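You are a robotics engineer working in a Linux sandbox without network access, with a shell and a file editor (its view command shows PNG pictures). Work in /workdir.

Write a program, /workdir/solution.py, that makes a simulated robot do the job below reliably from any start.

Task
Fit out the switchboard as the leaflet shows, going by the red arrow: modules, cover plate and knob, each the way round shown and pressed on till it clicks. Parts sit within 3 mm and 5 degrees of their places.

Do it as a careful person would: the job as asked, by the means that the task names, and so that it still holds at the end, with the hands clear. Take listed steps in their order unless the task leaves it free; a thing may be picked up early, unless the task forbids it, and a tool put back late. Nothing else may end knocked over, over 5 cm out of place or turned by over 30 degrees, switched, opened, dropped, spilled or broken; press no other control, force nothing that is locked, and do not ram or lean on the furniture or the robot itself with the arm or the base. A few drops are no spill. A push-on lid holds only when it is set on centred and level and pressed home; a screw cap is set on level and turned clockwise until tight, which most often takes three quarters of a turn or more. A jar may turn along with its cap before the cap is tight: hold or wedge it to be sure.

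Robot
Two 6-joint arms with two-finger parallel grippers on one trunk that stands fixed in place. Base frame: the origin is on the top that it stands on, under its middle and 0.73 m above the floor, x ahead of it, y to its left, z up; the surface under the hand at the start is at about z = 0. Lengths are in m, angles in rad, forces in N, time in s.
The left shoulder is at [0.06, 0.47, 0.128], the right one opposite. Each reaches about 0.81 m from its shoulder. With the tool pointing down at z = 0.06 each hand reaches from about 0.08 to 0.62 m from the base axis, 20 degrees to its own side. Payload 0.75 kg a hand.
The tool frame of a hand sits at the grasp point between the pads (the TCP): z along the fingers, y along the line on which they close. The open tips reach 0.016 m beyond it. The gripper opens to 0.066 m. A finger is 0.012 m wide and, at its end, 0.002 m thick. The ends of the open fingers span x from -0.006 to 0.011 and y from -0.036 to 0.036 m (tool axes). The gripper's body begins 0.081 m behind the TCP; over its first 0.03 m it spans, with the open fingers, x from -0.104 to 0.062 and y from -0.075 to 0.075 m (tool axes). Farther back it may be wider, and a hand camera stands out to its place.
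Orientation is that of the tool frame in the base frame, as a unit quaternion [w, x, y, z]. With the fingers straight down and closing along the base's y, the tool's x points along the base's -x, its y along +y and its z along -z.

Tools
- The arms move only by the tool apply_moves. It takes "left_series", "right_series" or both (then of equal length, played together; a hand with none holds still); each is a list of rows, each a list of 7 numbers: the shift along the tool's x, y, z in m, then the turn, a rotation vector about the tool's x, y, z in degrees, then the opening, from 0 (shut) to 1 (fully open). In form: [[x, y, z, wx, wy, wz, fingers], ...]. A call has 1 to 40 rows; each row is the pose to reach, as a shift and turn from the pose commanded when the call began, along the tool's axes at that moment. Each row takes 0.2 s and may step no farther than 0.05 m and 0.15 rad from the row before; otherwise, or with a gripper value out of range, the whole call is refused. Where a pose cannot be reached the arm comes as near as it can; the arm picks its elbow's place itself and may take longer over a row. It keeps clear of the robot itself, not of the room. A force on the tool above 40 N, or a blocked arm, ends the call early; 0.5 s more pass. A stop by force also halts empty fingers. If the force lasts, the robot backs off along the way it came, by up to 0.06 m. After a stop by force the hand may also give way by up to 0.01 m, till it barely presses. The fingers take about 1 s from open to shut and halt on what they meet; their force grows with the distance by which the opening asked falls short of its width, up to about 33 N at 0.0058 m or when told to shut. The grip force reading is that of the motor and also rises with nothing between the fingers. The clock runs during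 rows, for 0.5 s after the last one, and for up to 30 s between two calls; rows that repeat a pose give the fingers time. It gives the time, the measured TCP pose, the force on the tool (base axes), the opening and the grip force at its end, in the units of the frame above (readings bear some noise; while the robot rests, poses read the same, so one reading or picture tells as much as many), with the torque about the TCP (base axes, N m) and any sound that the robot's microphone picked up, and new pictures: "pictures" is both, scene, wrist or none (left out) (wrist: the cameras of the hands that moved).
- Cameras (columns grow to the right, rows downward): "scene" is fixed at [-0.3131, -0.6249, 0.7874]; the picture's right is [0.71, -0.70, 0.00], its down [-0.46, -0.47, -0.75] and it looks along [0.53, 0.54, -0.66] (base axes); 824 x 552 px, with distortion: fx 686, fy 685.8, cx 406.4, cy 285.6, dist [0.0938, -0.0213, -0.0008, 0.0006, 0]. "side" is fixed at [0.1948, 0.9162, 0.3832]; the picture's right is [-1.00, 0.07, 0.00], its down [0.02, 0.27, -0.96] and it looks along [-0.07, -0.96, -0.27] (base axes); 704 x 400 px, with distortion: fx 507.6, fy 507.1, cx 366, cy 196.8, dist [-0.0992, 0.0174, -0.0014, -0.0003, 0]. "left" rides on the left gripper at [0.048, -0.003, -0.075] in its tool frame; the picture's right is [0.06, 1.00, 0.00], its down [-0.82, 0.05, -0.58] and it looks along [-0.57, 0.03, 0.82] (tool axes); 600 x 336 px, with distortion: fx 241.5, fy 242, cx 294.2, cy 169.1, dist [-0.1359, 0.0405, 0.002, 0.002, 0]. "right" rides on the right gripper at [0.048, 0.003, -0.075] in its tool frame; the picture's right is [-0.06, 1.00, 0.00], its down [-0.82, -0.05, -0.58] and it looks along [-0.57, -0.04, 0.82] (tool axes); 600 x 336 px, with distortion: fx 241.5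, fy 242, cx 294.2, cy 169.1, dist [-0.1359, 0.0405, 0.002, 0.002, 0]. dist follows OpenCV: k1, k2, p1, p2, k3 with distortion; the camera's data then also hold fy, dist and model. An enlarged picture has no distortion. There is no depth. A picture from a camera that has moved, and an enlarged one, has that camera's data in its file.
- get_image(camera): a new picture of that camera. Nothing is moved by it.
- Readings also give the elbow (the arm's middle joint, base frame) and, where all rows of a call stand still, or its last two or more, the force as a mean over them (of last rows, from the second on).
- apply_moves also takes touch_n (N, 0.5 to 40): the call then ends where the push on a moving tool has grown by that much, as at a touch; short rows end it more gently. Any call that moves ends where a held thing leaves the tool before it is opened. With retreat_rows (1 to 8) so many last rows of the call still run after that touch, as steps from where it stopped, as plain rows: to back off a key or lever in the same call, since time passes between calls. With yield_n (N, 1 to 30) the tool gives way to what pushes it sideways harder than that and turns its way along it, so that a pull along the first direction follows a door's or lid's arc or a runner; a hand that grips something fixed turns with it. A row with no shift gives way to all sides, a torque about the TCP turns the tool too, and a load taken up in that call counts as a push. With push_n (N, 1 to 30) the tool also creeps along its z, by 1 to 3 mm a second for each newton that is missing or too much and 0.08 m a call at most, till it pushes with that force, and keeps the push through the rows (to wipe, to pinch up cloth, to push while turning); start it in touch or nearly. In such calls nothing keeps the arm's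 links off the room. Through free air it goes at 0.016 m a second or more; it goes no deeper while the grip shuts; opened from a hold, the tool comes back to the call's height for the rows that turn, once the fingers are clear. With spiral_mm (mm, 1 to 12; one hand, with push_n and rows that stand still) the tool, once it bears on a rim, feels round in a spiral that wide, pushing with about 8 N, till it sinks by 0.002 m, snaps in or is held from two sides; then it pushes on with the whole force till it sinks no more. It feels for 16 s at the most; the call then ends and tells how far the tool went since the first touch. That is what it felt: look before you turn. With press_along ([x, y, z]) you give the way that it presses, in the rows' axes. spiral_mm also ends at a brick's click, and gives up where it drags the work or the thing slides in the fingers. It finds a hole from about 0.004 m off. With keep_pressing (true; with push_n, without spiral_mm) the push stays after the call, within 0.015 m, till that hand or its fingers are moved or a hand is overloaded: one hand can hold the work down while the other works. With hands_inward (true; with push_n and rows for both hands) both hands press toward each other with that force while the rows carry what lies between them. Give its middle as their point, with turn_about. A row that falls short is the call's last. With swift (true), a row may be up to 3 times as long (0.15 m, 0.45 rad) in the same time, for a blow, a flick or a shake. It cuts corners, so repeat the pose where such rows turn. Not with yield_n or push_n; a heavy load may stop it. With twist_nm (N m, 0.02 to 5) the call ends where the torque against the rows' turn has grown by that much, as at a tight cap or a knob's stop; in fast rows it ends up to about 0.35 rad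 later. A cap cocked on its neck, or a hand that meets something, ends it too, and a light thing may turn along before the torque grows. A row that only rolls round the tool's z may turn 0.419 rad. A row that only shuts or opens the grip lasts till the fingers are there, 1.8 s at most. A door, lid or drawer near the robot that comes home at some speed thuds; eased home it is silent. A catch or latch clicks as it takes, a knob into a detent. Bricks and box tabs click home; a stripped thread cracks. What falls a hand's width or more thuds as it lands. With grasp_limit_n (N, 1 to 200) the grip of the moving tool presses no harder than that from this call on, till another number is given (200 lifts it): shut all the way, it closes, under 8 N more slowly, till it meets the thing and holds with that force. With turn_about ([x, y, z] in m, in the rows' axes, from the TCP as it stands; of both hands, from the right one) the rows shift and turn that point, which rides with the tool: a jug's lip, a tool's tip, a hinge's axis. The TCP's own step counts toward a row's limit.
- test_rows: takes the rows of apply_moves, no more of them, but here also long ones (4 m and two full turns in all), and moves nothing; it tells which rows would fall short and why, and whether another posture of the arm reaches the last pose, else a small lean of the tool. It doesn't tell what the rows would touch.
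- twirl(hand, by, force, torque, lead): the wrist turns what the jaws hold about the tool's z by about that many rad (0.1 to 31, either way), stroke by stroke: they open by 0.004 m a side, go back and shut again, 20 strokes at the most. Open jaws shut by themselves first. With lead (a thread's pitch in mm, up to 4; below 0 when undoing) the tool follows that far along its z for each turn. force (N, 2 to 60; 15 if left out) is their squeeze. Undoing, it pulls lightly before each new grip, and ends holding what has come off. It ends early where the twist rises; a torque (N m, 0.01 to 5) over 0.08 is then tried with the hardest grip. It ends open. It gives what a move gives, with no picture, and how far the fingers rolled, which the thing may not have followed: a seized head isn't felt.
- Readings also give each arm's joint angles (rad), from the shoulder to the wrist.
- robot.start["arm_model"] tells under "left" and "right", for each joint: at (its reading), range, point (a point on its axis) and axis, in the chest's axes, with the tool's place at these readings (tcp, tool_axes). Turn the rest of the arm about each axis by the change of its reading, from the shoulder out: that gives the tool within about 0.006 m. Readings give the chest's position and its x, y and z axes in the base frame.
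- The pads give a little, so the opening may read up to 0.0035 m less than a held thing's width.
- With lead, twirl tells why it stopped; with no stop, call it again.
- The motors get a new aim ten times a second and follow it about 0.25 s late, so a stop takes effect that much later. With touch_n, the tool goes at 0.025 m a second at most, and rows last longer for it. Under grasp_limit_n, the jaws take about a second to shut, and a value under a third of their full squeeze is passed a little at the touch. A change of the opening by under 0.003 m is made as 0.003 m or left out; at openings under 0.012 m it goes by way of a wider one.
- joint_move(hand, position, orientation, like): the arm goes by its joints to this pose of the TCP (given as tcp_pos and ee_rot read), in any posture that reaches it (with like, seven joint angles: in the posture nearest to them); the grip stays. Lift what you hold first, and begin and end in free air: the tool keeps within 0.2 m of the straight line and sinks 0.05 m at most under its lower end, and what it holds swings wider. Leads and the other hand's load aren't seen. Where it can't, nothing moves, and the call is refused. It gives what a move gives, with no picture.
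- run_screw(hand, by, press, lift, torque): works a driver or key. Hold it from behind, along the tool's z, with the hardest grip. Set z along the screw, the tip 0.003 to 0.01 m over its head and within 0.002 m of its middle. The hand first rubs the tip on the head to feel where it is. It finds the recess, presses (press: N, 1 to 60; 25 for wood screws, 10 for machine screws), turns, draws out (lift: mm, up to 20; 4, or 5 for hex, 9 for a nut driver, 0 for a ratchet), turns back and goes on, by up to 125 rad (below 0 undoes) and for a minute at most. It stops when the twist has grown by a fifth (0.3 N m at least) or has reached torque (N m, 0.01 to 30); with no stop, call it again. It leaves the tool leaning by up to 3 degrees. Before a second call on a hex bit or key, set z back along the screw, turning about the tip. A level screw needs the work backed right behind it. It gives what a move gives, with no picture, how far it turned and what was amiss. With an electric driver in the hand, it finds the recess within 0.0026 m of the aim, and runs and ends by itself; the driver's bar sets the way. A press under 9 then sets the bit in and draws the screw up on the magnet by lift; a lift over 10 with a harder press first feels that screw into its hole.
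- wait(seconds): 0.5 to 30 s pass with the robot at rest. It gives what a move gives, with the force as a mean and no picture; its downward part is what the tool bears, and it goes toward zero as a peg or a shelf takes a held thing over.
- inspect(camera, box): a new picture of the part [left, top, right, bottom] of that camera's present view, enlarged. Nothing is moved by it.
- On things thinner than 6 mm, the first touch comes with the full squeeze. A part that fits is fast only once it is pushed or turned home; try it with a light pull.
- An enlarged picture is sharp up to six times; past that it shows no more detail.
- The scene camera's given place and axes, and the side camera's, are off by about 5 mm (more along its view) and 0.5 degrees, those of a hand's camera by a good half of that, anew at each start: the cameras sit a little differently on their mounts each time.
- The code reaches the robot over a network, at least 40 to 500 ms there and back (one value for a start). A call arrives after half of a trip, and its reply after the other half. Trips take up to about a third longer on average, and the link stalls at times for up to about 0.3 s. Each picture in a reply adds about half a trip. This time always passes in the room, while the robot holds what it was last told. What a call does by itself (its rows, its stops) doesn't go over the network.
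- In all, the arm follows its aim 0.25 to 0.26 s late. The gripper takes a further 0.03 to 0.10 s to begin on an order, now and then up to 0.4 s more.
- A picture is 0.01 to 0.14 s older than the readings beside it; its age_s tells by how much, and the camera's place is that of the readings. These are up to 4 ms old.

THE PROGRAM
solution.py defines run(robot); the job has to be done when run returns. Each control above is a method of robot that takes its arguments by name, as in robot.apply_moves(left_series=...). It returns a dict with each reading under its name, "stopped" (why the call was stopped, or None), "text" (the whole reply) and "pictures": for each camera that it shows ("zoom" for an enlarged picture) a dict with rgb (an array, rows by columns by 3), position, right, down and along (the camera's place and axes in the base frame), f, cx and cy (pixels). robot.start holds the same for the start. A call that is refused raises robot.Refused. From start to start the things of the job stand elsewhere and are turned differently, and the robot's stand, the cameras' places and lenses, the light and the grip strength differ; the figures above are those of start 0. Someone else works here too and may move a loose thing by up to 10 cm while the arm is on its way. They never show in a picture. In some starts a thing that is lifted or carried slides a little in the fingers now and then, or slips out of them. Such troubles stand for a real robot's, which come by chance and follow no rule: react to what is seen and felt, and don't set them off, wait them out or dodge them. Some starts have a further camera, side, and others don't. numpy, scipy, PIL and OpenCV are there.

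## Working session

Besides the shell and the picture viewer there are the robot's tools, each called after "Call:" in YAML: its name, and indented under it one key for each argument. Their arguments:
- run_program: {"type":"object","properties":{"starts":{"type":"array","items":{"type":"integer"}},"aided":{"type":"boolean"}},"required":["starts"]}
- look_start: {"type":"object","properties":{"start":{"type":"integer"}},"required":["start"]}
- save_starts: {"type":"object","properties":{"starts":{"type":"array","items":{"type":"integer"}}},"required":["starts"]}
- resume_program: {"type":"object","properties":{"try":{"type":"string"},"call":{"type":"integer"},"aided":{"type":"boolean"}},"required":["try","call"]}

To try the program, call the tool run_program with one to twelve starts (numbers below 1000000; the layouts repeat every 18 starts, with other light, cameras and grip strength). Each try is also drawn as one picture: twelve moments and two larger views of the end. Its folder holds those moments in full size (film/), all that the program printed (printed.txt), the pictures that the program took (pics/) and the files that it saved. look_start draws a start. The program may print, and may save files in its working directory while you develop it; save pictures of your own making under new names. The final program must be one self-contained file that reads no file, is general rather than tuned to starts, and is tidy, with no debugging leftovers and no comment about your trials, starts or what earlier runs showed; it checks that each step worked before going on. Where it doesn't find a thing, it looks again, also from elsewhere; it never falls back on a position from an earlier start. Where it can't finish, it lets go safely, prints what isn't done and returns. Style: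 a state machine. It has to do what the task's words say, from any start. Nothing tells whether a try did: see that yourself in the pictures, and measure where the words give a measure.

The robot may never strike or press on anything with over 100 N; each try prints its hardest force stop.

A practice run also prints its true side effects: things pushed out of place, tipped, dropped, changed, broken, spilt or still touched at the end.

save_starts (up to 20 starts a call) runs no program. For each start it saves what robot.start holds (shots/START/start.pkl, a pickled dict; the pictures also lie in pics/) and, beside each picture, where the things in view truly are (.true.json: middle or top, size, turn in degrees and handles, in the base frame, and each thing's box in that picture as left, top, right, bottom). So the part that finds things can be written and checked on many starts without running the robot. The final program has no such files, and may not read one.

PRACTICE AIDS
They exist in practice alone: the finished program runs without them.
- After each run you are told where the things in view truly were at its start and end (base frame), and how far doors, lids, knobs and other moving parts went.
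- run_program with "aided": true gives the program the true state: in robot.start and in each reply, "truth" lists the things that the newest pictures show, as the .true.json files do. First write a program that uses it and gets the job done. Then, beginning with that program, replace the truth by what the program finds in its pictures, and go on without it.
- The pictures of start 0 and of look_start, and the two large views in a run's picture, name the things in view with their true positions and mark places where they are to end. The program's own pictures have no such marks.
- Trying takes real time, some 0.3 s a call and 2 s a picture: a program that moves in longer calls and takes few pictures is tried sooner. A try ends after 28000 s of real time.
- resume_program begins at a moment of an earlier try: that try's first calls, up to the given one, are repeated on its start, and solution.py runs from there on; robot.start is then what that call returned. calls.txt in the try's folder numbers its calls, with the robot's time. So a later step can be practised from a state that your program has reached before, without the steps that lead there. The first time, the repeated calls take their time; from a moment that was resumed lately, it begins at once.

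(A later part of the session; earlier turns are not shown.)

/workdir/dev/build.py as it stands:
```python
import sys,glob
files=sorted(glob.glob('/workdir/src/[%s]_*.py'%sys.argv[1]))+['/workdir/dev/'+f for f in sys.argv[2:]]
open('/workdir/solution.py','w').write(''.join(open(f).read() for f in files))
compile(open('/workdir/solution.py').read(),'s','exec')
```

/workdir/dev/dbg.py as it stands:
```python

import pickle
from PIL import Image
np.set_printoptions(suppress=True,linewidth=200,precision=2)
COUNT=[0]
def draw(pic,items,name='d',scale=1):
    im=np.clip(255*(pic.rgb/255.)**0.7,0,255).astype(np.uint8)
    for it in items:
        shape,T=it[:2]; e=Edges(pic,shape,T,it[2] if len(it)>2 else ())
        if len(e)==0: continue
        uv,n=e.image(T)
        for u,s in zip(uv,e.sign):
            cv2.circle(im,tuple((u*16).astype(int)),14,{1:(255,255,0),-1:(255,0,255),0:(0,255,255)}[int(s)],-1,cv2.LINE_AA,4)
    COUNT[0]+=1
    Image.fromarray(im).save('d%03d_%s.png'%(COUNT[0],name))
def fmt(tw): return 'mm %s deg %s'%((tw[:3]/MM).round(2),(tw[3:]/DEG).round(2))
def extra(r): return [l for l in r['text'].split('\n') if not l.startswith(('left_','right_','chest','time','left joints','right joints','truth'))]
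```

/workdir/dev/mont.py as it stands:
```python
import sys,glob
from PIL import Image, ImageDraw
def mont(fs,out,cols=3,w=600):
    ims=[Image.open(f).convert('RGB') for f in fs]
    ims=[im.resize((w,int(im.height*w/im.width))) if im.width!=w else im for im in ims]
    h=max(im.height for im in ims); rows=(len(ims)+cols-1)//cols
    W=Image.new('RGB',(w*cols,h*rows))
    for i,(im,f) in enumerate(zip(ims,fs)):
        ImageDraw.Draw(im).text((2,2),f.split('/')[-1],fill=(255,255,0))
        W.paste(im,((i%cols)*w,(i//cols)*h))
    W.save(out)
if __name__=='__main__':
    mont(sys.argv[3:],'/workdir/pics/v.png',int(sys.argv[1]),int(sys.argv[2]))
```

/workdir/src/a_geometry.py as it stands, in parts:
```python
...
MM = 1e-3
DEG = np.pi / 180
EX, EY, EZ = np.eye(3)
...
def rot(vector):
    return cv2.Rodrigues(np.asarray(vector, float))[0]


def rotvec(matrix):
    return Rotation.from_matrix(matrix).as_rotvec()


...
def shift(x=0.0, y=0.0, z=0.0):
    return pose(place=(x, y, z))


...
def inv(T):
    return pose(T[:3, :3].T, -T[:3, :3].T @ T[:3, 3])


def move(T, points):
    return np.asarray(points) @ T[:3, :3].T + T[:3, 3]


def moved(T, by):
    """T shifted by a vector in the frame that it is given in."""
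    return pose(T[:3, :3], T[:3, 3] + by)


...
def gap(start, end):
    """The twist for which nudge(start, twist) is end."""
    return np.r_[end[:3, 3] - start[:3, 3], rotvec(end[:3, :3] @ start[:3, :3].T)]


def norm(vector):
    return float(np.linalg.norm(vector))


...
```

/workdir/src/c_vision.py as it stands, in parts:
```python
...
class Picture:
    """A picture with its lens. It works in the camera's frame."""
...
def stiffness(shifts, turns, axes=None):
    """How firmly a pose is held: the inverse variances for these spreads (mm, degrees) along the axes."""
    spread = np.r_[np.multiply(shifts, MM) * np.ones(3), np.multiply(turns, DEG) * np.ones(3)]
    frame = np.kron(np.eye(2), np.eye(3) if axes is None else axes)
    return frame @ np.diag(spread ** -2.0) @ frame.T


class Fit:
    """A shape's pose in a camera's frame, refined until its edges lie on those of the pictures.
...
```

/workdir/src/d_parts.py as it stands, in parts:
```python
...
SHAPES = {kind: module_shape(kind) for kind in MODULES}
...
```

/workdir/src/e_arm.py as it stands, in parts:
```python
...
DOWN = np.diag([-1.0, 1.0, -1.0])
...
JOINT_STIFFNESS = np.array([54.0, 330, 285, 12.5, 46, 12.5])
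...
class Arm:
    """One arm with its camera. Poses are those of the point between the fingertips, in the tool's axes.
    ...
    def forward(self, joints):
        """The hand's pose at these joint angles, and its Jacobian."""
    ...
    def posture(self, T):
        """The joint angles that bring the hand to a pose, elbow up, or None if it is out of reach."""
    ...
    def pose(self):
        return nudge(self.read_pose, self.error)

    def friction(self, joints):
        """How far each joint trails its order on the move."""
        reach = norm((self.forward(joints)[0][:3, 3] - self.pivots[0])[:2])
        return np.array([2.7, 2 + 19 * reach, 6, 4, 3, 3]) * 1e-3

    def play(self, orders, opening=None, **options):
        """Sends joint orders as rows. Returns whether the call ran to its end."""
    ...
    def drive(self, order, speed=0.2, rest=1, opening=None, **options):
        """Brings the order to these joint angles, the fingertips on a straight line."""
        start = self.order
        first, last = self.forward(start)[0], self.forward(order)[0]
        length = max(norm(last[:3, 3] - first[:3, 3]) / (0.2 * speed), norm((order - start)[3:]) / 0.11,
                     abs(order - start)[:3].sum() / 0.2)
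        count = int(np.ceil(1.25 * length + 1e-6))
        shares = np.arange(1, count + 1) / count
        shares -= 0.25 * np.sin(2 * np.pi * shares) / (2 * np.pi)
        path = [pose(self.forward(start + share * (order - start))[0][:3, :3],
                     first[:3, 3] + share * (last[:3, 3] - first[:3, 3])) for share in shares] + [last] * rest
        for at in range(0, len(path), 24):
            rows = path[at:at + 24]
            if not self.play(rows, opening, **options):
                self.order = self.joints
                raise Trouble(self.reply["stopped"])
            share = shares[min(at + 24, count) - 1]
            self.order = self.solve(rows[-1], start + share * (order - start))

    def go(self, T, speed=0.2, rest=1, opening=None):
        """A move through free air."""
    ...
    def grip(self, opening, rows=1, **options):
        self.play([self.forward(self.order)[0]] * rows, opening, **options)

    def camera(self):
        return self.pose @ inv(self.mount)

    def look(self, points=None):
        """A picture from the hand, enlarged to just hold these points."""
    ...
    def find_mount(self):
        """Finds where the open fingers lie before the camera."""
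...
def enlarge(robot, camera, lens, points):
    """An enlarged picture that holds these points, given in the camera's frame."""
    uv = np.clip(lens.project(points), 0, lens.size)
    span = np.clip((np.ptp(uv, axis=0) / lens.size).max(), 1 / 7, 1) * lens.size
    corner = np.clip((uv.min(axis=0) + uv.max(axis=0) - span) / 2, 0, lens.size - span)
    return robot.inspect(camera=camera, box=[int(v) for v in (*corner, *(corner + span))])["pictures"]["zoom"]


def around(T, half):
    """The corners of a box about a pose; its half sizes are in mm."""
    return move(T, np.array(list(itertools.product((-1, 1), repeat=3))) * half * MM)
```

Call:
run_program:
  starts: [3]
  aided: true

```text
start 3: the program crashed; ended at 0 s after 2 calls; force stops 0; side effects: none; picture: runs/007_start3/film.png
truly, at the start (base frame, m): switchboard base middle [0.184, 0.005, 0.032], turned -90.0 degrees; white switch module middle [0.314, 0.185, 0.021], turned -90.0 degrees; white switch module middle [0.314, 0.245, 0.021], turned -90.0 degrees; white switch module middle [0.229, 0.185, 0.021], turned -90.0 degrees; white switch module middle [0.229, 0.245, 0.021], turned -90.0 degrees; red indicator module middle [0.314, 0.305, 0.021], turned -90.0 degrees; grey blank module middle [0.229, 0.305, 0.019], turned -90.0 degrees; white socket module middle [0.139, 0.26, 0.019], turned -90.0 degrees; black charger module middle [0.109, -0.18, 0.019], turned -90.0 degrees; cream regulator module middle [0.139, 0.18, 0.025], turned -90.0 degrees; gold cover plate middle [0.264, -0.245, 0.021], turned -90.0 degrees; black regulator knob middle [0.109, -0.265, 0.012], turned -90.0 degrees
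truly, at the end (base frame, m): switchboard base middle [0.184, 0.005, 0.032], turned -90.0 degrees; white switch module middle [0.314, 0.185, 0.021], turned -90.0 degrees; white switch module middle [0.314, 0.245, 0.021], turned -90.0 degrees; white switch module middle [0.229, 0.185, 0.021], turned -90.0 degrees; white switch module middle [0.229, 0.245, 0.021], turned -90.0 degrees; red indicator module middle [0.314, 0.305, 0.021], turned -90.0 degrees; grey blank module middle [0.229, 0.305, 0.019], turned -90.0 degrees; white socket module middle [0.139, 0.26, 0.019], turned -90.0 degrees; black charger module middle [0.109, -0.18, 0.019], turned -90.0 degrees; cream regulator module middle [0.139, 0.18, 0.025], turned -90.0 degrees; gold cover plate middle [0.264, -0.245, 0.021], turned -90.0 degrees; black regulator knob middle [0.109, -0.265, 0.012], turned -90.0 degrees
True mm [ 0.48 -0.79 -0.88] deg [-0.09 -0.11  0.14]
Traceback (most recent call last):
  File "solution.py", line 710, in run
    go(shift(0.05,0.3,0.1)@B@G); go(shift(0,0.03,0.12)@B@G,rest=3)
    ~~^^^^^^^^^^^^^^^^^^^^^^^^^
  File "solution.py", line 709, in go
    A.go(T,**k); print('  go miss',fmt(gap(T,A.pose)),'sag',A.sag*1e3)
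    ~~~~^^^^^^^
  File "solution.py", line 620, in go
    self.drive(joints + self.sag + friction * np.tanh((joints - before) / 0.002), speed, rest, opening)
    ~~~~~~~~~~^^^^^^^^^^^^^^^^^^^^^^^^^^^^^^^^^^^^^^^^^^^^^^^^^^^^^^^^^^^^^^^^^^^^^^^^^^^^^^^^^^^^^^^^^
  File "solution.py", line 608, in drive
    if not self.play(rows, opening, **options):
           ~~~~~~~~~^^^^^^^^^^^^^^^^^^^^^^^^^^
  File "solution.py", line 592, in play
    self.take(self.robot.apply_moves(**{f"{self.side}_series": rows}, **options))
              ~~~~~~~~~~~~~~~~~~~~~~^^^^^^^^^^^^^^^^^^^^^^^^^^^^^^^^^^^^^^^^^^^^
Refused: row 3 steps farther than a row can; nothing moved
```

```bash
cd /workdir; python3 - <<'E'
s=open('src/e_arm.py').read()
a=s.index("        length = max(norm(last"); b=s.index("        shares = np.arange")
s=s[:a]+"""        turns = [self.forward(start + share * (order - start))[0][:3, :3] for share in np.linspace(0, 1, 9)]
        turning = 8 * max(norm(rotvec(b @ a.T)) for a, b in zip(turns, turns[1:]))
        travel = norm(last[:3, 3] - first[:3, 3])
        count = int(np.ceil(1.25 * max(travel / (0.2 * speed), turning / 0.135, (travel + 0.02 * turning) / 0.045) + 1e-6))
"""+s[b:]
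open('src/e_arm.py','w').write(s)
E
python3 dev/build.py a-e dbg.py x1.py
```

```text
(no output)
```

Call:
run_program:
  starts: [3]
  aided: true

```text
start 3: the program ran to its end; ended at 23 s after 20 calls; force stops 0; side effects: sb switch2 is still touched; picture: runs/008_start3/film.png
truly, at the start (base frame, m): switchboard base middle [0.184, 0.005, 0.032], turned -90.0 degrees; white switch module middle [0.314, 0.185, 0.021], turned -90.0 degrees; white switch module middle [0.314, 0.245, 0.021], turned -90.0 degrees; white switch module middle [0.229, 0.185, 0.021], turned -90.0 degrees; white switch module middle [0.229, 0.245, 0.021], turned -90.0 degrees; red indicator module middle [0.314, 0.305, 0.021], turned -90.0 degrees; grey blank module middle [0.229, 0.305, 0.019], turned -90.0 degrees; white socket module middle [0.139, 0.26, 0.019], turned -90.0 degrees; black charger module middle [0.109, -0.18, 0.019], turned -90.0 degrees; cream regulator module middle [0.139, 0.18, 0.025], turned -90.0 degrees; gold cover plate middle [0.264, -0.245, 0.021], turned -90.0 degrees; black regulator knob middle [0.109, -0.265, 0.012], turned -90.0 degrees
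truly, at the end (base frame, m): switchboard base middle [0.184, 0.005, 0.032], turned -90.0 degrees; white switch module middle [0.314, 0.185, 0.021], turned -90.0 degrees; white switch module middle [0.314, 0.245, 0.021], turned -90.0 degrees; white switch module middle [0.221, 0.06, 0.084], turned -90.0 degrees; white switch module middle [0.229, 0.245, 0.021], turned -90.0 degrees; red indicator module middle [0.314, 0.305, 0.02], turned -90.0 degrees; grey blank module middle [0.229, 0.305, 0.019], turned -90.0 degrees; white socket module middle [0.139, 0.26, 0.019], turned -90.0 degrees; black charger module middle [0.109, -0.18, 0.019], turned -90.0 degrees; cream regulator module middle [0.139, 0.18, 0.024], turned -90.0 degrees; gold cover plate middle [0.264, -0.245, 0.021], turned -90.0 degrees; black regulator knob middle [0.109, -0.265, 0.012], turned -90.0 degrees; green parts tray middle [0.214, 0.0, 0.008], turned -90.0 degrees; switchboard leaflet middle [0.484, 0.019, 0.133], turned -89.0 degrees
True mm [ 0.48 -0.79 -0.88] deg [-0.09 -0.11  0.14]
  go miss mm [-0.01 -0.29  1.48] deg [-0.32 -0.65 -0.  ] sag [-3.04  6.43 -1.73  2.46  3.73 -3.53]
  go miss mm [ -0.2    1.62 -10.92] deg [ 1.46  0.   -0.  ] sag [ -4.95  -3.42 -12.54   8.01   7.23  -5.45]
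base q 0.98 err mm [ 2.72  3.94 -0.3 ] deg [1.06 0.64 0.29] change mm [ 2.72  3.94 -0.3 ] deg [1.06 0.64 0.29]
base q 0.97 err mm [ 2.74  4.04 -0.33] deg [1.05 0.67 0.29] change mm [ 0.02  0.09 -0.03] deg [-0.01  0.03 -0.01]
  go miss mm [ 3.16 -0.6   0.03] deg [ 0.24 -0.15  0.45] sag [-1.73 -9.17 -5.78 11.27  4.56 -8.68]
  go miss mm [ 1.63 -0.34  1.71] deg [-0.25 -0.31 -0.04] sag [-0.46 -6.76 -4.35 12.76  5.21 -7.57]
part q 0.95 mm [ 1.42  0.38 -0.55] deg [ 0.07 -0.36  0.06]
  go miss mm [0.59 0.89 0.59] deg [ 0.33  0.06 -0.1 ] sag [-0.33 -7.41 -1.84 14.43 -0.48 -6.08]
part q 0.88 mm [-0.71 -0.36 -0.08] deg [-0.06 -0.   -0.07]
  go miss mm [0.89 0.01 0.45] deg [-0.01 -0.02  0.13] sag [ 0.89 -7.44 -0.5  14.43 -1.51 -6.41]
in hand 0.9026692147067241 mm [-0.3  -0.37  0.55] deg [0.18 0.   0.06]
0.0438 29.4 []
in hand 0.9454557885827123 mm [ 0.05 -0.01  0.24] deg [-0.02 -0.11 -0.07]
  go miss mm [-1.62 -0.27 -2.23] deg [ 0.39  0.22 -0.19] sag [ -2.86 -11.64  -1.04  14.43  -2.26  -7.32]
in hand 0.9389667297811336 mm [ 0.08 -0.01  0.21] deg [-0.03 -0.2  -0.14]
  go miss mm [-0.32  0.45 -2.66] deg [0.36 0.15 0.11] sag [ -3.01 -15.2   -2.04  14.43  -2.44  -8.76]
base q 0.95 err mm [ 2.48  4.2  -0.14] deg [0.98 0.84 0.3 ] change mm [-0.26  0.16  0.19] deg [-0.07  0.18  0.01]
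  go miss mm [ 0.74 -1.25  1.9 ] deg [-0.27 -0.08  0.12] sag [ -3.01 -14.72   1.84  14.24  -3.32  -8.76]
base q 0.95 err mm [ 2.41  4.19 -0.41] deg [0.99 0.79 0.3 ] change mm [-0.07 -0.01 -0.27] deg [ 0.01 -0.06  0.01]
```

```bash
cd /workdir; ls runs/008_start3; cat runs/008_start3/calls.txt | cut -c1-150; python3 dev/mont.py 3 520 runs/008_start3/d0*.png
```

```text
calls.txt
d001_base.png
d002_base.png
d003_part.png
d004_part.png
d005_at.png
d006_held.png
d007_held.png
d008_base.png
d009_base.png
film
film.png
pics
printed.txt
solution.py
state.pkl
1 0.1 s inspect
2 4.0 s apply_moves
3 6.9 s apply_moves
4 7.0 s inspect
5 7.4 s inspect
6 9.5 s apply_moves
7 11.1 s apply_moves
8 11.1 s inspect
9 12.9 s apply_moves
10 13.0 s inspect
11 14.8 s apply_moves
12 14.9 s inspect
13 16.9 s apply_moves
14 17.0 s inspect
15 19.3 s apply_moves
16 19.4 s inspect
17 21.3 s apply_moves
18 21.4 s inspect
19 23.3 s apply_moves
20 23.4 s inspect
```

View /workdir/pics/v.png

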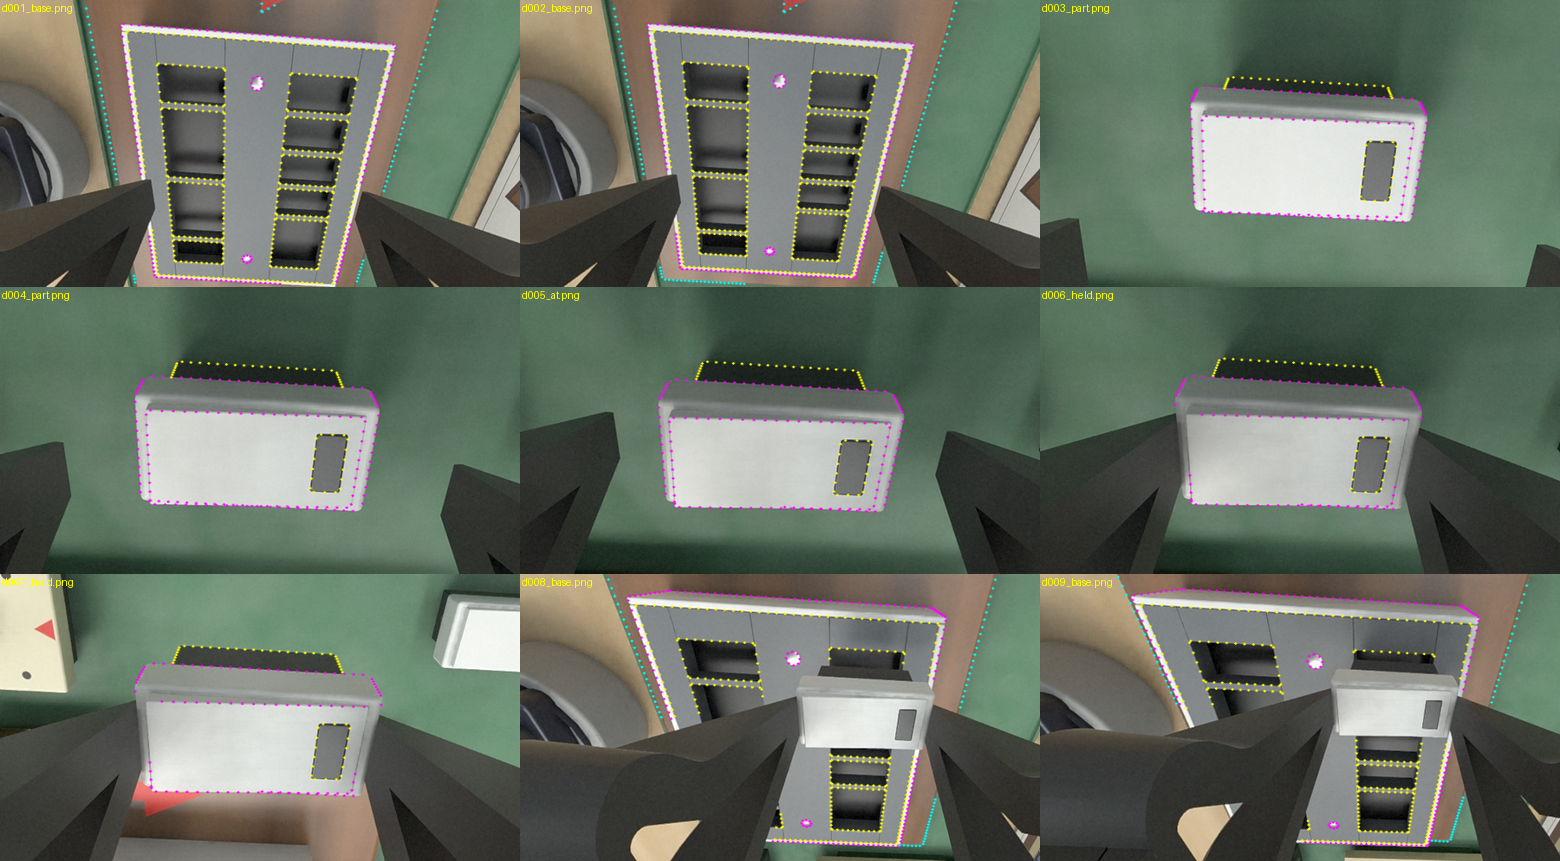

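```bash
cd /workdir; cat > dev/resume.py <<'E'

def revive(robot, path, side='left'):
    state,*rest=pickle.load(open(path,'rb'))
    A=Arm.__new__(Arm); vars(A).update(state); A.robot=robot
    A.lens=Picture(robot.get_image(camera=side)['pictures'][side])
    return (A,*rest)
E
cat > dev/x2.py <<'E'

def run(robot):
    A,B,H,seat=revive(robot,'/workdir/runs/008_start3/state.pkl')
    S=SHAPES['switch']; foot=shift(z=-0.030); mouth=seat@shift(z=-0.012)
    rng=np.random.default_rng(0)
    def where(): return gap(np.eye(4),inv(mouth)@A.pose@H@foot)
    def to(x,y,z,**k): A.go(mouth@shift(x*MM,y*MM,z*MM)@inv(H@foot),**k)
    for k in range(24):
        x,y=rng.uniform(-2,2,2)*[(1,0),(0,1),(1,1)][k%3]
        to(x,y,12,speed=0.05); to(x,y,2,speed=0.03); a=where()
        o=A.order; q=A.posture(moved(A.pose,(0,0,-0.010)))
        A.drive(o+q-A.joints,speed=0.02,rest=2); b=where()
        print('aim %5.1f %5.1f'%(x,y),'above',a[:3]/MM,a[3:]/DEG,'after',b[:3]/MM,b[3:]/DEG,'F',A.force,extra(A.reply))
        A.drive(o+A.posture(moved(A.pose,(0,0,0.025)))-A.joints,speed=0.05)
        if k%6==5:
            p=A.look(around(A.pose@H@shift(z=-0.012),(22,35,18))); f=Fit([p],S,A.mount@H,stiffness(3,2),(3,2,1,.7,.5))
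            print('slip',f.quality,fmt(gap(H,inv(A.mount)@f.pose))); H=inv(A.mount)@f.pose
E
python3 dev/build.py a-e dbg.py resume.py x2.py
```

```text
(no output)
```

Call:
resume_program:
  try: "008_start3"
  call: 20
  aided: true

```text
start 3: the program ran to its end; ended at 172 s after 101 calls; force stops 0; side effects: sb switch2 is still touched; picture: runs/009_start3/film.png
truly, at the start (base frame, m): switchboard base middle [0.184, 0.005, 0.032], turned -90.0 degrees; white switch module middle [0.314, 0.185, 0.021], turned -90.0 degrees; white switch module middle [0.314, 0.245, 0.021], turned -90.0 degrees; white switch module middle [0.229, 0.185, 0.021], turned -90.0 degrees; white switch module middle [0.229, 0.245, 0.021], turned -90.0 degrees; red indicator module middle [0.314, 0.305, 0.021], turned -90.0 degrees; grey blank module middle [0.229, 0.305, 0.019], turned -90.0 degrees; white socket module middle [0.139, 0.26, 0.019], turned -90.0 degrees; black charger module middle [0.109, -0.18, 0.019], turned -90.0 degrees; cream regulator module middle [0.139, 0.18, 0.025], turned -90.0 degrees; gold cover plate middle [0.264, -0.245, 0.021], turned -90.0 degrees; black regulator knob middle [0.109, -0.265, 0.012], turned -90.0 degrees
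truly, at the end (base frame, m): switchboard base middle [0.184, 0.006, 0.032], turned -90.0 degrees; white switch module middle [0.314, 0.185, 0.021], turned -90.0 degrees; white switch module middle [0.314, 0.245, 0.021], turned -90.0 degrees; white switch module middle [0.218, 0.066, 0.091], turned -90.0 degrees; white switch module middle [0.229, 0.245, 0.021], turned -90.0 degrees; red indicator module middle [0.314, 0.305, 0.021], turned -90.0 degrees; grey blank module middle [0.229, 0.305, 0.019], turned -90.0 degrees; white socket module middle [0.139, 0.26, 0.019], turned -90.0 degrees; black charger module middle [0.109, -0.18, 0.019], turned -90.0 degrees; cream regulator module middle [0.139, 0.18, 0.025], turned -90.0 degrees; gold cover plate middle [0.264, -0.245, 0.021], turned -90.0 degrees; black regulator knob middle [0.109, -0.265, 0.012], turned -90.0 degrees; green parts tray middle [0.214, 0.0, 0.008], turned -90.0 degrees; switchboard leaflet middle [0.484, 0.019, 0.133], turned -89.0 degrees
.25 -0.16] [ 0.07 -0.66  0.26] F [-0.71  1.98 16.1 ] []
aim   0.0  -1.3 above [-0.02 -0.72  2.65] [ 0.24 -0.18 -0.07] after [ 0.71 -0.94 -0.56] [ 0.39 -0.66  0.43] F [-0.19  1.36 13.48] []
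aim   1.5   0.2 above [1.85 1.03 5.05] [ 0.32 -0.43 -0.06] after [ 2.12  0.99 -0.56] [ 0.4  -0.67 -0.06] F [-0.36  0.47 15.02] []
aim  -0.8  -0.0 above [-0.66 -0.17  3.05] [ 0.16 -0.27 -0.23] after [-1.72  0.88 -6.65] [ 0.24 -0.18 -0.07] F [ 0.22 -0.02  2.54] []
aim  -0.0  -1.5 above [ 0.08 -1.52  3.65] [ 0.24 -0.18 -0.07] after [ 1.04 -1.38 -0.55] [ 0.31 -0.42  0.26] F [-1.41  2.62 16.49] []
aim   0.7   0.6 above [0.28 1.25 1.65] [ 0.07 -0.18  0.09] after [ 1.27  1.7  -0.36] [ 0.31 -0.74  0.59] F [-1.08  3.01 18.25] []
slip 0.8228644759033948 mm [ 0.54  0.01 -0.06] deg [ 0.86 -4.1   0.41]
aim   0.5  -0.0 above [0.85 0.57 3.18] [ 0.17 -0.06  0.22] after [ 1.74  0.95 -0.34] [ 0.41 -0.47 -0.1 ] F [ 0.25 -0.33 16.12] []
aim   0.0   1.9 above [-0.2   1.71  2.08] [-0.07  0.02  0.14] after [-0.12  0.65 -4.04] [ 0.01 -0.38  0.39] F [ 0.07 -0.91  3.64] []
aim   0.7   0.6 above [0.71 1.03 3.48] [ 0.08 -0.14 -0.1 ] after [-0.26  0.57 -6.91] [0.17 0.1  0.14] F [ 0.28 -0.13  3.58] []
aim   0.8  -0.0 above [ 0.81 -0.68  2.78] [-0.08 -0.14 -0.1 ] after [ 1.95 -0.38 -0.45] [ 0.09 -0.63  0.15] F [-0.11 -1.42 14.93] []
aim  -0.0   0.9 above [0.22 1.11 2.47] [ 0.09 -0.3   0.39] after [-0.23  0.46 -5.33] [ 0.18 -0.22  0.38] F [ 0.53 -1.32  2.67] []
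aim   0.1  -0.8 above [ 1.09 -1.22  3.96] [ 0.17 -0.55 -0.1 ] after [ 1.51 -1.21 -0.35] [ 0.16 -0.71 -0.34] F [-0.6   1.94 13.45] []
slip 0.8537246022888186 mm [ 0.02  0.02 -0.  ] deg [ 0.06 -0.48  0.  ]
aim  -0.1   0.0 above [-0.11  0.5   2.71] [0.02 0.03 0.14] after [-0.41  0.5  -7.19] [0.19 0.03 0.37] F [0.34 0.09 3.3 ] []
aim   0.0  -0.6 above [ 0.16 -0.54  3.  ] [ 0.1  -0.21  0.05] after [ 1.3  -0.02 -0.32] [ 0.26 -0.7  -0.11] F [ 0.17  0.58 13.47] []
aim   0.3  -0.7 above [ 1.07 -0.93  3.59] [ 0.1  -0.38 -0.11] after [ 1.29 -0.84 -0.41] [ 0.1  -0.54  0.06] F [-1.17  3.29 12.48] []
aim   0.4  -0.0 above [ 0.72 -0.28  4.6 ] [ 0.18 -0.29  0.05] after [ 2.34 -0.2  -0.52] [ 0.03 -0.62  0.22] F [ 0.25 -0.76 14.32] []
aim  -0.0   1.6 above [0.02 2.11 3.3 ] [ 0.02 -0.3  -0.1 ] after [ 0.94  2.41 -0.32] [ 0.18 -0.62  0.14] F [ 0.1  -0.95 14.7 ] []
aim  -1.1   0.5 above [-0.18  0.49  4.4 ] [ 0.03 -0.29  0.38] after [-0.38  0.39 -5.2 ] [ 0.03 -0.29  0.38] F [ 0.29 -1.48  2.64] []
slip 0.9315376468260748 mm [-0.05 -0.01 -0.1 ] deg [-0.16  0.69 -0.11]
```

```bash
cd /workdir; head -12 runs/009_start3/printed.txt
```

```text
aim   0.5  -0.0 above [2.33 0.89 2.72] [ 0.22 -0.51 -0.04] after [ 1.02  0.97 -6.97] [ 0.06 -0.35  0.12] F [ 0.15 -0.11  3.46] []
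aim  -0.0  -1.9 above [-0.75 -1.69  2.84] [-0.02 -0.11  0.28] after [-0.44 -0.18 -4.87] [ 0.14 -0.27  0.28] F [ 0.79 -1.75  3.24] []
aim   1.3   1.7 above [2.99 1.64 3.82] [ 0.14 -0.59 -0.2 ] after [ 3.32  1.56 -0.2 ] [ 0.3  -0.92 -0.36] F [ 0.38 -0.33 15.2 ] []
aim   0.4   0.0 above [1.39 1.03 3.42] [ 0.14 -0.59  0.12] after [1.55 0.6  0.01] [ 0.22 -0.68 -0.2 ] F [ 0.2   0.75 14.83] []
aim   0.0   1.7 above [-0.25  0.84  2.94] [ 0.14 -0.11 -0.2 ] after [-0.47  0.23 -6.95] [0.14 0.22 0.12] F [-0.45  0.76  5.06] []
aim   1.3  -2.0 above [ 1.   -2.    3.24] [ 0.05 -0.03 -0.37] after [ 2.38 -1.52 -0.17] [ 0.29 -0.44 -0.85] F [ 0.34 -0.04 15.69] []
slip 0.760930824813617 mm [-0.54 -0.05  0.07] deg [-1.14  3.1  -0.5 ]
aim   1.4  -0.0 above [ 1.93 -0.59  3.25] [-0.01 -0.26 -0.07] after [ 2.71 -0.25 -0.16] [ 0.07 -0.66  0.26] F [-0.71  1.98 16.1 ] []
aim   0.0  -1.3 above [-0.02 -0.72  2.65] [ 0.24 -0.18 -0.07] after [ 0.71 -0.94 -0.56] [ 0.39 -0.66  0.43] F [-0.19  1.36 13.48] []
aim   1.5   0.2 above [1.85 1.03 5.05] [ 0.32 -0.43 -0.06] after [ 2.12  0.99 -0.56] [ 0.4  -0.67 -0.06] F [-0.36  0.47 15.02] []
aim  -0.8  -0.0 above [-0.66 -0.17  3.05] [ 0.16 -0.27 -0.23] after [-1.72  0.88 -6.65] [ 0.24 -0.18 -0.07] F [ 0.22 -0.02  2.54] []
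aim  -0.0  -1.5 above [ 0.08 -1.52  3.65] [ 0.24 -0.18 -0.07] after [ 1.04 -1.38 -0.55] [ 0.31 -0.42  0.26] F [-1.41  2.62 16.49] []
```

```bash
cd /workdir; cat > dev/x2.py <<'E'

def run(robot):
    A,B,H,seat=revive(robot,'/workdir/runs/008_start3/state.pkl')
    S=SHAPES['switch']; foot=shift(z=-0.030); mouth=seat@shift(z=-0.012)
    def where(): return gap(np.eye(4),inv(mouth)@A.pose@H@foot)
    def T(x,y,z): return mouth@shift(x*MM,y*MM,z*MM)@inv(H@foot)
    A.go(T(0,0,30)); A.go(T(0,0,10)); 
    for up,speed in ((8,0.01),(8,0.03),(8,0.1),(20,0.03),(20,0.1)):
        lo=A.posture(T(0,0,10)); hi=A.posture(T(0,0,10+up)); fr=A.friction(lo); d=np.tanh((lo-hi)/0.002)
        W=[]
        for k in range(6):
            A.drive(hi+A.sag-fr*d,speed=0.05,rest=0); A.drive(lo+A.sag+fr*d,speed=speed,rest=1); W.append(where())
        W=np.array(W)[1:]; print(up,speed,'mean',W.mean(0)[:3]/MM,'std',W.std(0)[:3]/MM, 'x',W[:,0]/MM)
    # shoulder-only descent with the others centred
    W=[]
    for k in range(8):
        A.go(T(0,0,25),speed=0.05); A.go(T(0,0,14),speed=0.03); a=where()
        o=A.joints+A.sag; o[1]=A.order[1]; A.drive(o); a2=where()
        o=o.copy(); o[1]+=0.012; A.drive(o,speed=0.02); b=where(); print('shoulder only',a[:3]/MM,(a2-a)[:3]/MM,(b-a2)[:3]/MM)
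    # dither
    for k in range(8):
        A.go(T(0,0,25),speed=0.05); A.go(T(0,0,14),speed=0.03); a=where(); out=[a[:3]/MM]
        q=A.posture(T(0,0,14)); fr=A.friction(q)*[1,0,1,1,1,1]; o=q+A.sag; o[1]=A.order[1]
        for it in range(3):
            rows=[A.forward(o+fr*amp*(-1)**i)[0] for i,amp in enumerate(np.r_[np.linspace(3.0,0.5,14),0])]
            A.play(rows); A.order=o; out.append(where()[:3]/MM)
            e=A.posture(T(0,0,where()[2]/MM))-A.joints; o=o+e*[1,0,1,1,1,1]
        print('dither',*out)
E
python3 dev/build.py a-e dbg.py resume.py x2.py
```

```text
(no output)
```

Call:
resume_program:
  try: "008_start3"
  call: 20
  aided: true

```text
start 3: the program ran to its end; ended at 280 s after 135 calls; force stops 0; side effects: sb switch2 is still touched; picture: runs/010_start3/film.png
truly, at the start (base frame, m): switchboard base middle [0.184, 0.005, 0.032], turned -90.0 degrees; white switch module middle [0.314, 0.185, 0.021], turned -90.0 degrees; white switch module middle [0.314, 0.245, 0.021], turned -90.0 degrees; white switch module middle [0.229, 0.185, 0.021], turned -90.0 degrees; white switch module middle [0.229, 0.245, 0.021], turned -90.0 degrees; red indicator module middle [0.314, 0.305, 0.021], turned -90.0 degrees; grey blank module middle [0.229, 0.305, 0.019], turned -90.0 degrees; white socket module middle [0.139, 0.26, 0.019], turned -90.0 degrees; black charger module middle [0.109, -0.18, 0.019], turned -90.0 degrees; cream regulator module middle [0.139, 0.18, 0.025], turned -90.0 degrees; gold cover plate middle [0.264, -0.245, 0.021], turned -90.0 degrees; black regulator knob middle [0.109, -0.265, 0.012], turned -90.0 degrees
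truly, at the end (base frame, m): switchboard base middle [0.184, 0.005, 0.032], turned -90.0 degrees; white switch module middle [0.314, 0.185, 0.021], turned -90.0 degrees; white switch module middle [0.314, 0.245, 0.021], turned -90.0 degrees; white switch module middle [0.22, 0.063, 0.094], turned -90.0 degrees; white switch module middle [0.229, 0.245, 0.021], turned -90.0 degrees; red indicator module middle [0.314, 0.305, 0.02], turned -90.0 degrees; grey blank module middle [0.229, 0.305, 0.019], turned -90.0 degrees; white socket module middle [0.139, 0.26, 0.019], turned -90.0 degrees; black charger module middle [0.109, -0.18, 0.019], turned -90.0 degrees; cream regulator module middle [0.139, 0.18, 0.024], turned -90.0 degrees; gold cover plate middle [0.264, -0.245, 0.021], turned -90.0 degrees; black regulator knob middle [0.109, -0.265, 0.012], turned -90.0 degrees; green parts tray middle [0.214, 0.0, 0.008], turned -90.0 degrees; switchboard leaflet middle [0.484, 0.019, 0.133], turned -89.0 degrees
8 0.01 mean [-0.07  0.56  9.44] std [0.49 0.27 0.72] x [ 0.05 -0.67  0.78 -0.16 -0.36]
8 0.03 mean [ 0.26  1.26 10.59] std [0.24 0.3  0.46] x [-0.08  0.22  0.66  0.25  0.26]
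8 0.1 mean [ 0.46  1.18 10.87] std [0.39 0.15 0.55] x [ 0.98 -0.09  0.81  0.42  0.21]
20 0.03 mean [ 0.71  0.66 11.24] std [0.18 0.26 0.46] x [1.05 0.6  0.6  0.75 0.55]
20 0.1 mean [0.79 0.78 9.92] std [0.38 0.37 0.81] x [0.95 1.11 0.04 0.95 0.9 ]
shoulder only [ 1.22  0.67 14.63] [-0.51 -0.1   0.01] [ 0.4   0.31 -1.2 ]
shoulder only [ 0.35  0.32 14.84] [-1.06  0.35 -0.1 ] [ 0.48  0.2  -3.68]
shoulder only [ 1.12  0.79 17.13] [-0.1  0.4 -0.4] [-0.75 -0.73 -5.67]
shoulder only [ 0.62  1.6  16.43] [-0.3   0.19 -0.3 ] [-0.35 -0.01 -4.97]
shoulder only [ 1.32  0.08 15.73] [ 0.2  0.6 -0.8] [-1.67  0.19 -5.75]
shoulder only [ 0.78 -0.3  15.12] [-0.67  0.46  0.01] [ 0.13  0.75 -3.89]
shoulder only [ 0.88  0.54 16.02] [-0.77 -0.25 -0.79] [ 0.63  0.14 -3.29]
shoulder only [ 1.65  1.09 17.81] [-0.56 -0.16 -1.4 ] [-1.27 -0.63 -5.15]
dither [ 0.72  1.1  15.13] [ 0.25 -0.4  15.54] [-0.52 -0.44 14.85] [ 0.57  0.84 14.43]
dither [ 0.68  0.43 17.62] [-0.8   0.47 14.74] [-0.02  0.57 15.45] [ 0.48 -0.32 14.65]
dither [ 1.02  0.38 15.43] [-0.66 -0.17 15.05] [ 0.2   0.09 15.94] [ 1.36  0.42 16.33]
dither [ 1.43  1.08 17.32] [-0.45 -0.89 14.74] [ 0.34 -0.26 15.75] [-0.1   0.66 14.74]
dither [ 0.72 -0.11 15.33] [ 0.15 -0.68 15.64] [-0.16 -0.18 15.85] [ 0.41  0.17 15.33]
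dither [ 0.18  0.25 16.82] [-0.   -1.24 15.54] [ 1.07  0.03 16.43] [-0.26  0.1  15.75]
dither [ 1.02 -0.42 14.63] [ 0.15 -1.4  14.64] [ 0.15  0.12 15.74] [-0.16 -0.38 15.55]
dither [ 0.78 -0.88 16.62] [ 0.06  0.23 15.53] [ 0.47 -0.06 16.63] [-1.43 -0.73 17.16]
```

```bash
cd /workdir; cat > dev/x2.py <<'E'

def run(robot):
    A,B,H,seat=revive(robot,'/workdir/runs/008_start3/state.pkl')
    S=SHAPES['switch']; foot=shift(z=-0.030); mouth=seat@shift(z=-0.012)
    def where(): return gap(np.eye(4),inv(mouth)@A.pose@H@foot)
    def T(x,y,z): return mouth@shift(x*MM,y*MM,z*MM)@inv(H@foot)
    def lower(x,y,z):
        lo=A.posture(T(x,y,z)); hi=A.posture(T(x,y,20)); mid=A.posture(T(x,y,10)); fr=A.friction(lo)
        side=np.array([1,0,0,1,0,1]); d=np.where(side,1,np.sign(lo-hi))
        A.drive(hi+A.sag-fr*d-2*side*fr,speed=0.06,rest=0); A.drive(mid+A.sag+fr*d,speed=0.03,rest=0); A.drive(lo+A.sag+fr*d,speed=0.03,rest=1)
        return where()
    o=np.zeros(2)
    for k in range(6):
        w=lower(*o,2); print(o,w[:3]/MM,w[3:]/DEG); o-=w[:2]/MM*(1,.7,.5,.3,.3,.3)[k]
    for k in range(5):
        w=lower(*o,-4); print('land',w[:3]/MM,A.force)
        if w[2]<-2*MM: break
    for z in (-8,-12,-15,-18,-21):
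        A.go(T(*o,z),speed=0.02,rest=2); print(z,where()[:3]/MM,A.force,extra(A.reply))
    A.grip(0.054,2); print(A.width,extra(A.reply))
    G=pose(DOWN)
    A.go(seat@shift(z=0.025)@G,speed=0.05,rest=2)
    def see():
        p=A.look(around(B,(90,80,0))); f=Fit([p],SHAPES['base'],inv(p.pose)@B,stiffness(5,2),(2.5,1.5,1,.7,.5),[(S,inv(p.pose)@seat)])
        A.error=gap(A.read_pose,B@inv(f.pose)@A.mount)
        p=A.look(around(seat,(22,35,14))); f=Fit([p],S,inv(p.pose)@seat,stiffness((1,1,4),1),(5,3,2,1,.7,.5),[(SHAPES['base'],inv(p.pose)@B)]); draw(p,[(S,f.pose,[(SHAPES['base'],inv(p.pose)@B)])],'seat')
        print('seat',f.quality,fmt(gap(np.eye(4),inv(seat)@p.pose@f.pose)))
    see()
    A.grip(0,1)
    top=seat@shift(z=0.0024)@G
    A.go(shift(z=0.008)@top,speed=0.05)
    q=A.posture(top); J=A.forward(q)[1]; fr=A.friction(q)*np.array([0,1,1,0,-1,0])
    for F in range(0,33,3):
        A.drive(q+A.sag+fr+J[:3].T@[0,0,-F]/JOINT_STIFFNESS,speed=0.02,rest=2)
        print(F,fmt(gap(top,A.pose)),A.force,extra(A.reply))
        if 'click' in A.reply['text']: print(A.reply.keys()); break
    A.go(seat@shift(z=0.025)@G,speed=0.05,rest=2); A.grip(0.06,1)
    see()
    A.go(seat@shift(z=0.08)@G,speed=0.05,rest=2)
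E
python3 dev/build.py a-e dbg.py resume.py x2.py
```

```text
(no output)
```

Call:
resume_program:
  try: "008_start3"
  call: 20
  aided: true

```text
start 3: the program ran to its end; ended at 88 s after 49 calls; force stops 0; side effects: none; picture: runs/011_start3/film.png
truly, at the start (base frame, m): switchboard base middle [0.184, 0.005, 0.032], turned -90.0 degrees; white switch module middle [0.314, 0.185, 0.021], turned -90.0 degrees; white switch module middle [0.314, 0.245, 0.021], turned -90.0 degrees; white switch module middle [0.229, 0.185, 0.021], turned -90.0 degrees; white switch module middle [0.229, 0.245, 0.021], turned -90.0 degrees; red indicator module middle [0.314, 0.305, 0.021], turned -90.0 degrees; grey blank module middle [0.229, 0.305, 0.019], turned -90.0 degrees; white socket module middle [0.139, 0.26, 0.019], turned -90.0 degrees; black charger module middle [0.109, -0.18, 0.019], turned -90.0 degrees; cream regulator module middle [0.139, 0.18, 0.025], turned -90.0 degrees; gold cover plate middle [0.264, -0.245, 0.021], turned -90.0 degrees; black regulator knob middle [0.109, -0.265, 0.012], turned -90.0 degrees
truly, at the end (base frame, m): switchboard base middle [0.184, 0.005, 0.032], turned -90.0 degrees; white switch module middle [0.314, 0.185, 0.021], turned -90.0 degrees; white switch module middle [0.314, 0.245, 0.021], turned -90.0 degrees; white switch module middle [0.221, 0.061, 0.059], turned -90.0 degrees; white switch module middle [0.229, 0.245, 0.021], turned -90.0 degrees; red indicator module middle [0.314, 0.305, 0.021], turned -90.0 degrees; grey blank module middle [0.229, 0.305, 0.019], turned -90.0 degrees; white socket module middle [0.139, 0.26, 0.019], turned -90.0 degrees; black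 charger module middle [0.109, -0.18, 0.019], turned -90.0 degrees; cream regulator module middle [0.139, 0.18, 0.025], turned -90.0 degrees; gold cover plate middle [0.264, -0.245, 0.021], turned -90.0 degrees; black regulator knob middle [0.109, -0.265, 0.012], turned -90.0 degrees; green parts tray middle [0.214, 0.0, 0.008], turned -90.0 degrees; switchboard leaflet middle [0.484, 0.019, 0.133], turned -89.0 degrees
[0. 0.] [-0.59  0.38  2.93] [ 0.06 -0.19 -0.04]
[ 0.59 -0.38] [1.   0.78 2.34] [-0.11 -0.03 -0.2 ]
[-0.11 -0.92] [-0.3  -0.81  2.24] [ 0.05 -0.03 -0.2 ]
[ 0.04 -0.52] [ 0.05 -0.47  1.94] [-0.03 -0.11 -0.2 ]
[ 0.03 -0.38] [-0.1  -1.44  1.64] [-0.27 -0.03 -0.04]
[0.06 0.06] [-0.16 -0.29  1.75] [-0.19  0.05 -0.04]
land [ 0.35  0.12 -3.66] [-0.2 -1.3  3. ]
-8 [-0.2   0.39 -7.46] [ 0.57 -1.37  2.66] []
-12 [ -0.25   0.23 -13.16] [ 0.57 -1.5   2.77] []
-15 [ -0.26   0.32 -15.05] [-2.04  6.35 -0.4 ] []
-18 [  0.51   0.88 -16.77] [ 0.41 -1.71  4.15] []
-21 [  0.71   0.88 -17.07] [-0.99  2.19  8.88] []
0.054 []
seat 0.9036661780628795 mm [0.31 0.23 1.4 ] deg [ 0.19 -0.56  0.08]
0 mm [1.12 0.21 1.29] deg [-0.13 -0.23 -0.02] [ 0.4  -0.84  4.95] []
3 mm [1.02 0.21 0.99] deg [-0.13 -0.23 -0.02] [ 0.68 -1.96  7.21] []
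6 mm [1.   0.18 0.89] deg [-0.21 -0.15 -0.02] [-0.06 -0.43 10.35] []
9 mm [0.99 0.43 0.8 ] deg [-0.05 -0.15  0.23] [-0.06 -0.31 13.72] []
12 mm [0.89 0.73 0.9 ] deg [-0.05 -0.15  0.23] [-0.05 -0.26 15.84] []
15 mm [ 0.77  0.86 -0.  ] deg [ 0.03 -0.07  0.15] [-0.67  0.78 19.13] ['heard: snap']
18 mm [ 0.79  0.83 -0.  ] deg [-0.05 -0.15  0.15] [ 0.88 -2.87 23.52] []
21 mm [ 0.77  0.81 -0.01] deg [-0.13 -0.07  0.15] [ 0.78 -2.78 26.36] []
24 mm [ 0.77  0.81 -0.01] deg [-0.13 -0.07  0.15] [-0.3  -0.86 26.57] []
27 mm [ 0.74  0.78 -0.11] deg [-0.21  0.01  0.15] [ 1.94 -4.71 32.2 ] []
30 mm [ 0.74  0.78 -0.11] deg [-0.21  0.01  0.15] [ 0.94 -2.07 31.58] []
seat 0.8988387538828718 mm [0.18 0.04 0.24] deg [ 0.2  -0.61  0.35]
```

```bash
cd /workdir; cat > dev/x3.py <<'E'

def run(robot):
    import time; t0=time.time()
    out=dict(truth=robot.start['truth'],scene=[],hand=[],start=robot.start['pictures'],mount={})
    lens=Picture(robot.start['pictures']['scene'])
    for x,y in itertools.product((0.045,0.295),(-0.36,-0.12,0.12,0.36)):
        out['scene'].append(((x,y),enlarge(robot,'scene',lens,move(inv(lens.read_pose),around(shift(x,y,0.02),(125,120,0))))))
    print('scene',time.time()-t0)
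    for side,k in (('left',1),('right',-1)):
        A=Arm(robot,side); home=A.pose; print(A.find_mount(),fmt(gap(inv(A.read_mount),inv(A.mount))))
        out['mount'][side]=(A.mount,A.read_mount)
        for y in (0.40,0.24,0.08):
            T=pose(rot(EZ*-k*90*DEG)@DOWN,(0.22,k*(y+0.04),0.23))
            try: A.go(T,rest=2)
            except Trouble as e: print(side,y,e); continue
            for x in (0,0.16,0.32):
                out['hand'].append((side,(x,k*y),enlarge(robot,side,A.lens,move(inv(A.camera()),around(shift(x,k*y,0.02),(80,80,0))))))
        A.go(home)
    print('all',time.time()-t0)
    pickle.dump(out,open('survey.pkl','wb'))
E
python3 dev/build.py a-e dbg.py x3.py; python3 - <<'E'
import json,glob,pickle
print({t['name'] for f in glob.glob('/workdir/shots/*/pics/000_scene.true.json') for t in json.load(open(f))['things']})
for s in range(18):
    d=pickle.load(open(f'/workdir/shots/{s}/start.pkl','rb')); print(s,d['left_tcp_pos'],d['right_tcp_pos'],d['chest position'],d['pictures']['scene']['position'])
E
```

```text
{'gold cover plate', 'white socket module', 'white switch module', 'grey blank module', 'switchboard base', 'red indicator module', 'black charger module', 'black regulator knob', 'cream regulator module', 'switchboard leaflet'}
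0 [0.3737, 0.4235, 0.2576] [0.3954, -0.4693, 0.2031] [-0.0, -0.0001, 0.128] [-0.3131 -0.6249  0.7874]
1 [0.3339, 0.4526, 0.2573] [0.3957, -0.4693, 0.2036] [0.0, -0.0, 0.128] [-0.07    0.5903  0.9291]
2 [0.283, 0.3086, 0.3591] [0.3954, -0.4703, 0.2033] [0.0, -0.0001, 0.1281] [-0.2821 -0.5669  0.8372]
3 [0.3315, 0.4698, 0.2591] [0.3954, -0.4696, 0.2034] [0.0, 0.0001, 0.1281] [-0.2514 -0.7202  1.2424]
4 [0.3065, 0.3743, 0.257] [0.3957, -0.4706, 0.2037] [0.0002, 0.0001, 0.1282] [-0.3953 -0.5839  0.745 ]
5 [0.2897, 0.3013, 0.3297] [0.3959, -0.4694, 0.2032] [0.0, -0.0001, 0.1279] [-0.3553  0.4396  0.7588]
6 [0.2698, 0.32, 0.3532] [0.3953, -0.4695, 0.2031] [-0.0001, 0.0001, 0.1281] [-0.123  -0.5489  0.9295]
7 [0.3338, 0.4715, 0.266] [0.3957, -0.4691, 0.2039] [-0.0, 0.0001, 0.128] [-0.4774 -0.7292  1.1188]
8 [0.3378, 0.4959, 0.3155] [0.3953, -0.4705, 0.2033] [-0.0, -0.0001, 0.1281] [-0.4416  0.648   0.6824]
9 [0.3902, 0.4548, 0.2805] [0.3956, -0.4693, 0.2036] [-0.0001, 0.0001, 0.128] [-0.296  -0.6236  0.8141]
10 [0.3835, 0.4195, 0.2294] [0.3956, -0.4702, 0.2035] [0.0002, -0.0001, 0.1281] [-0.3313 -0.716   0.6594]
11 [0.3148, 0.4647, 0.3245] [0.3953, -0.4689, 0.2032] [0.0002, 0.0001, 0.1282] [-0.2181 -0.6099  0.8698]
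12 [0.2859, 0.3053, 0.3356] [0.3953, -0.4707, 0.2035] [0.0001, 0.0001, 0.128] [-0.1208  0.4615  0.9421]
13 [0.3658, 0.3902, 0.3096] [0.3958, -0.4698, 0.2038] [0.0001, -0.0, 0.128] [-0.1307 -0.7575  0.7451]
14 [0.3237, 0.4476, 0.2556] [0.3954, -0.4709, 0.2035] [0.0001, -0.0001, 0.128] [-0.4475 -0.5897  0.8285]
15 [0.3343, 0.4814, 0.3059] [0.3954, -0.469, 0.2033] [-0.0, 0.0001, 0.1281] [-0.2516 -0.495   0.9451]
16 [0.3377, 0.3695, 0.263] [0.3958, -0.4697, 0.2037] [-0.0, -0.0, 0.1281] [-0.3985  0.5236  0.8031]
17 [0.2593, 0.3976, 0.3079] [0.3954, -0.4703, 0.2037] [-0.0001, -0.0002, 0.1281] [-0.2508  0.471   0.8872]
```

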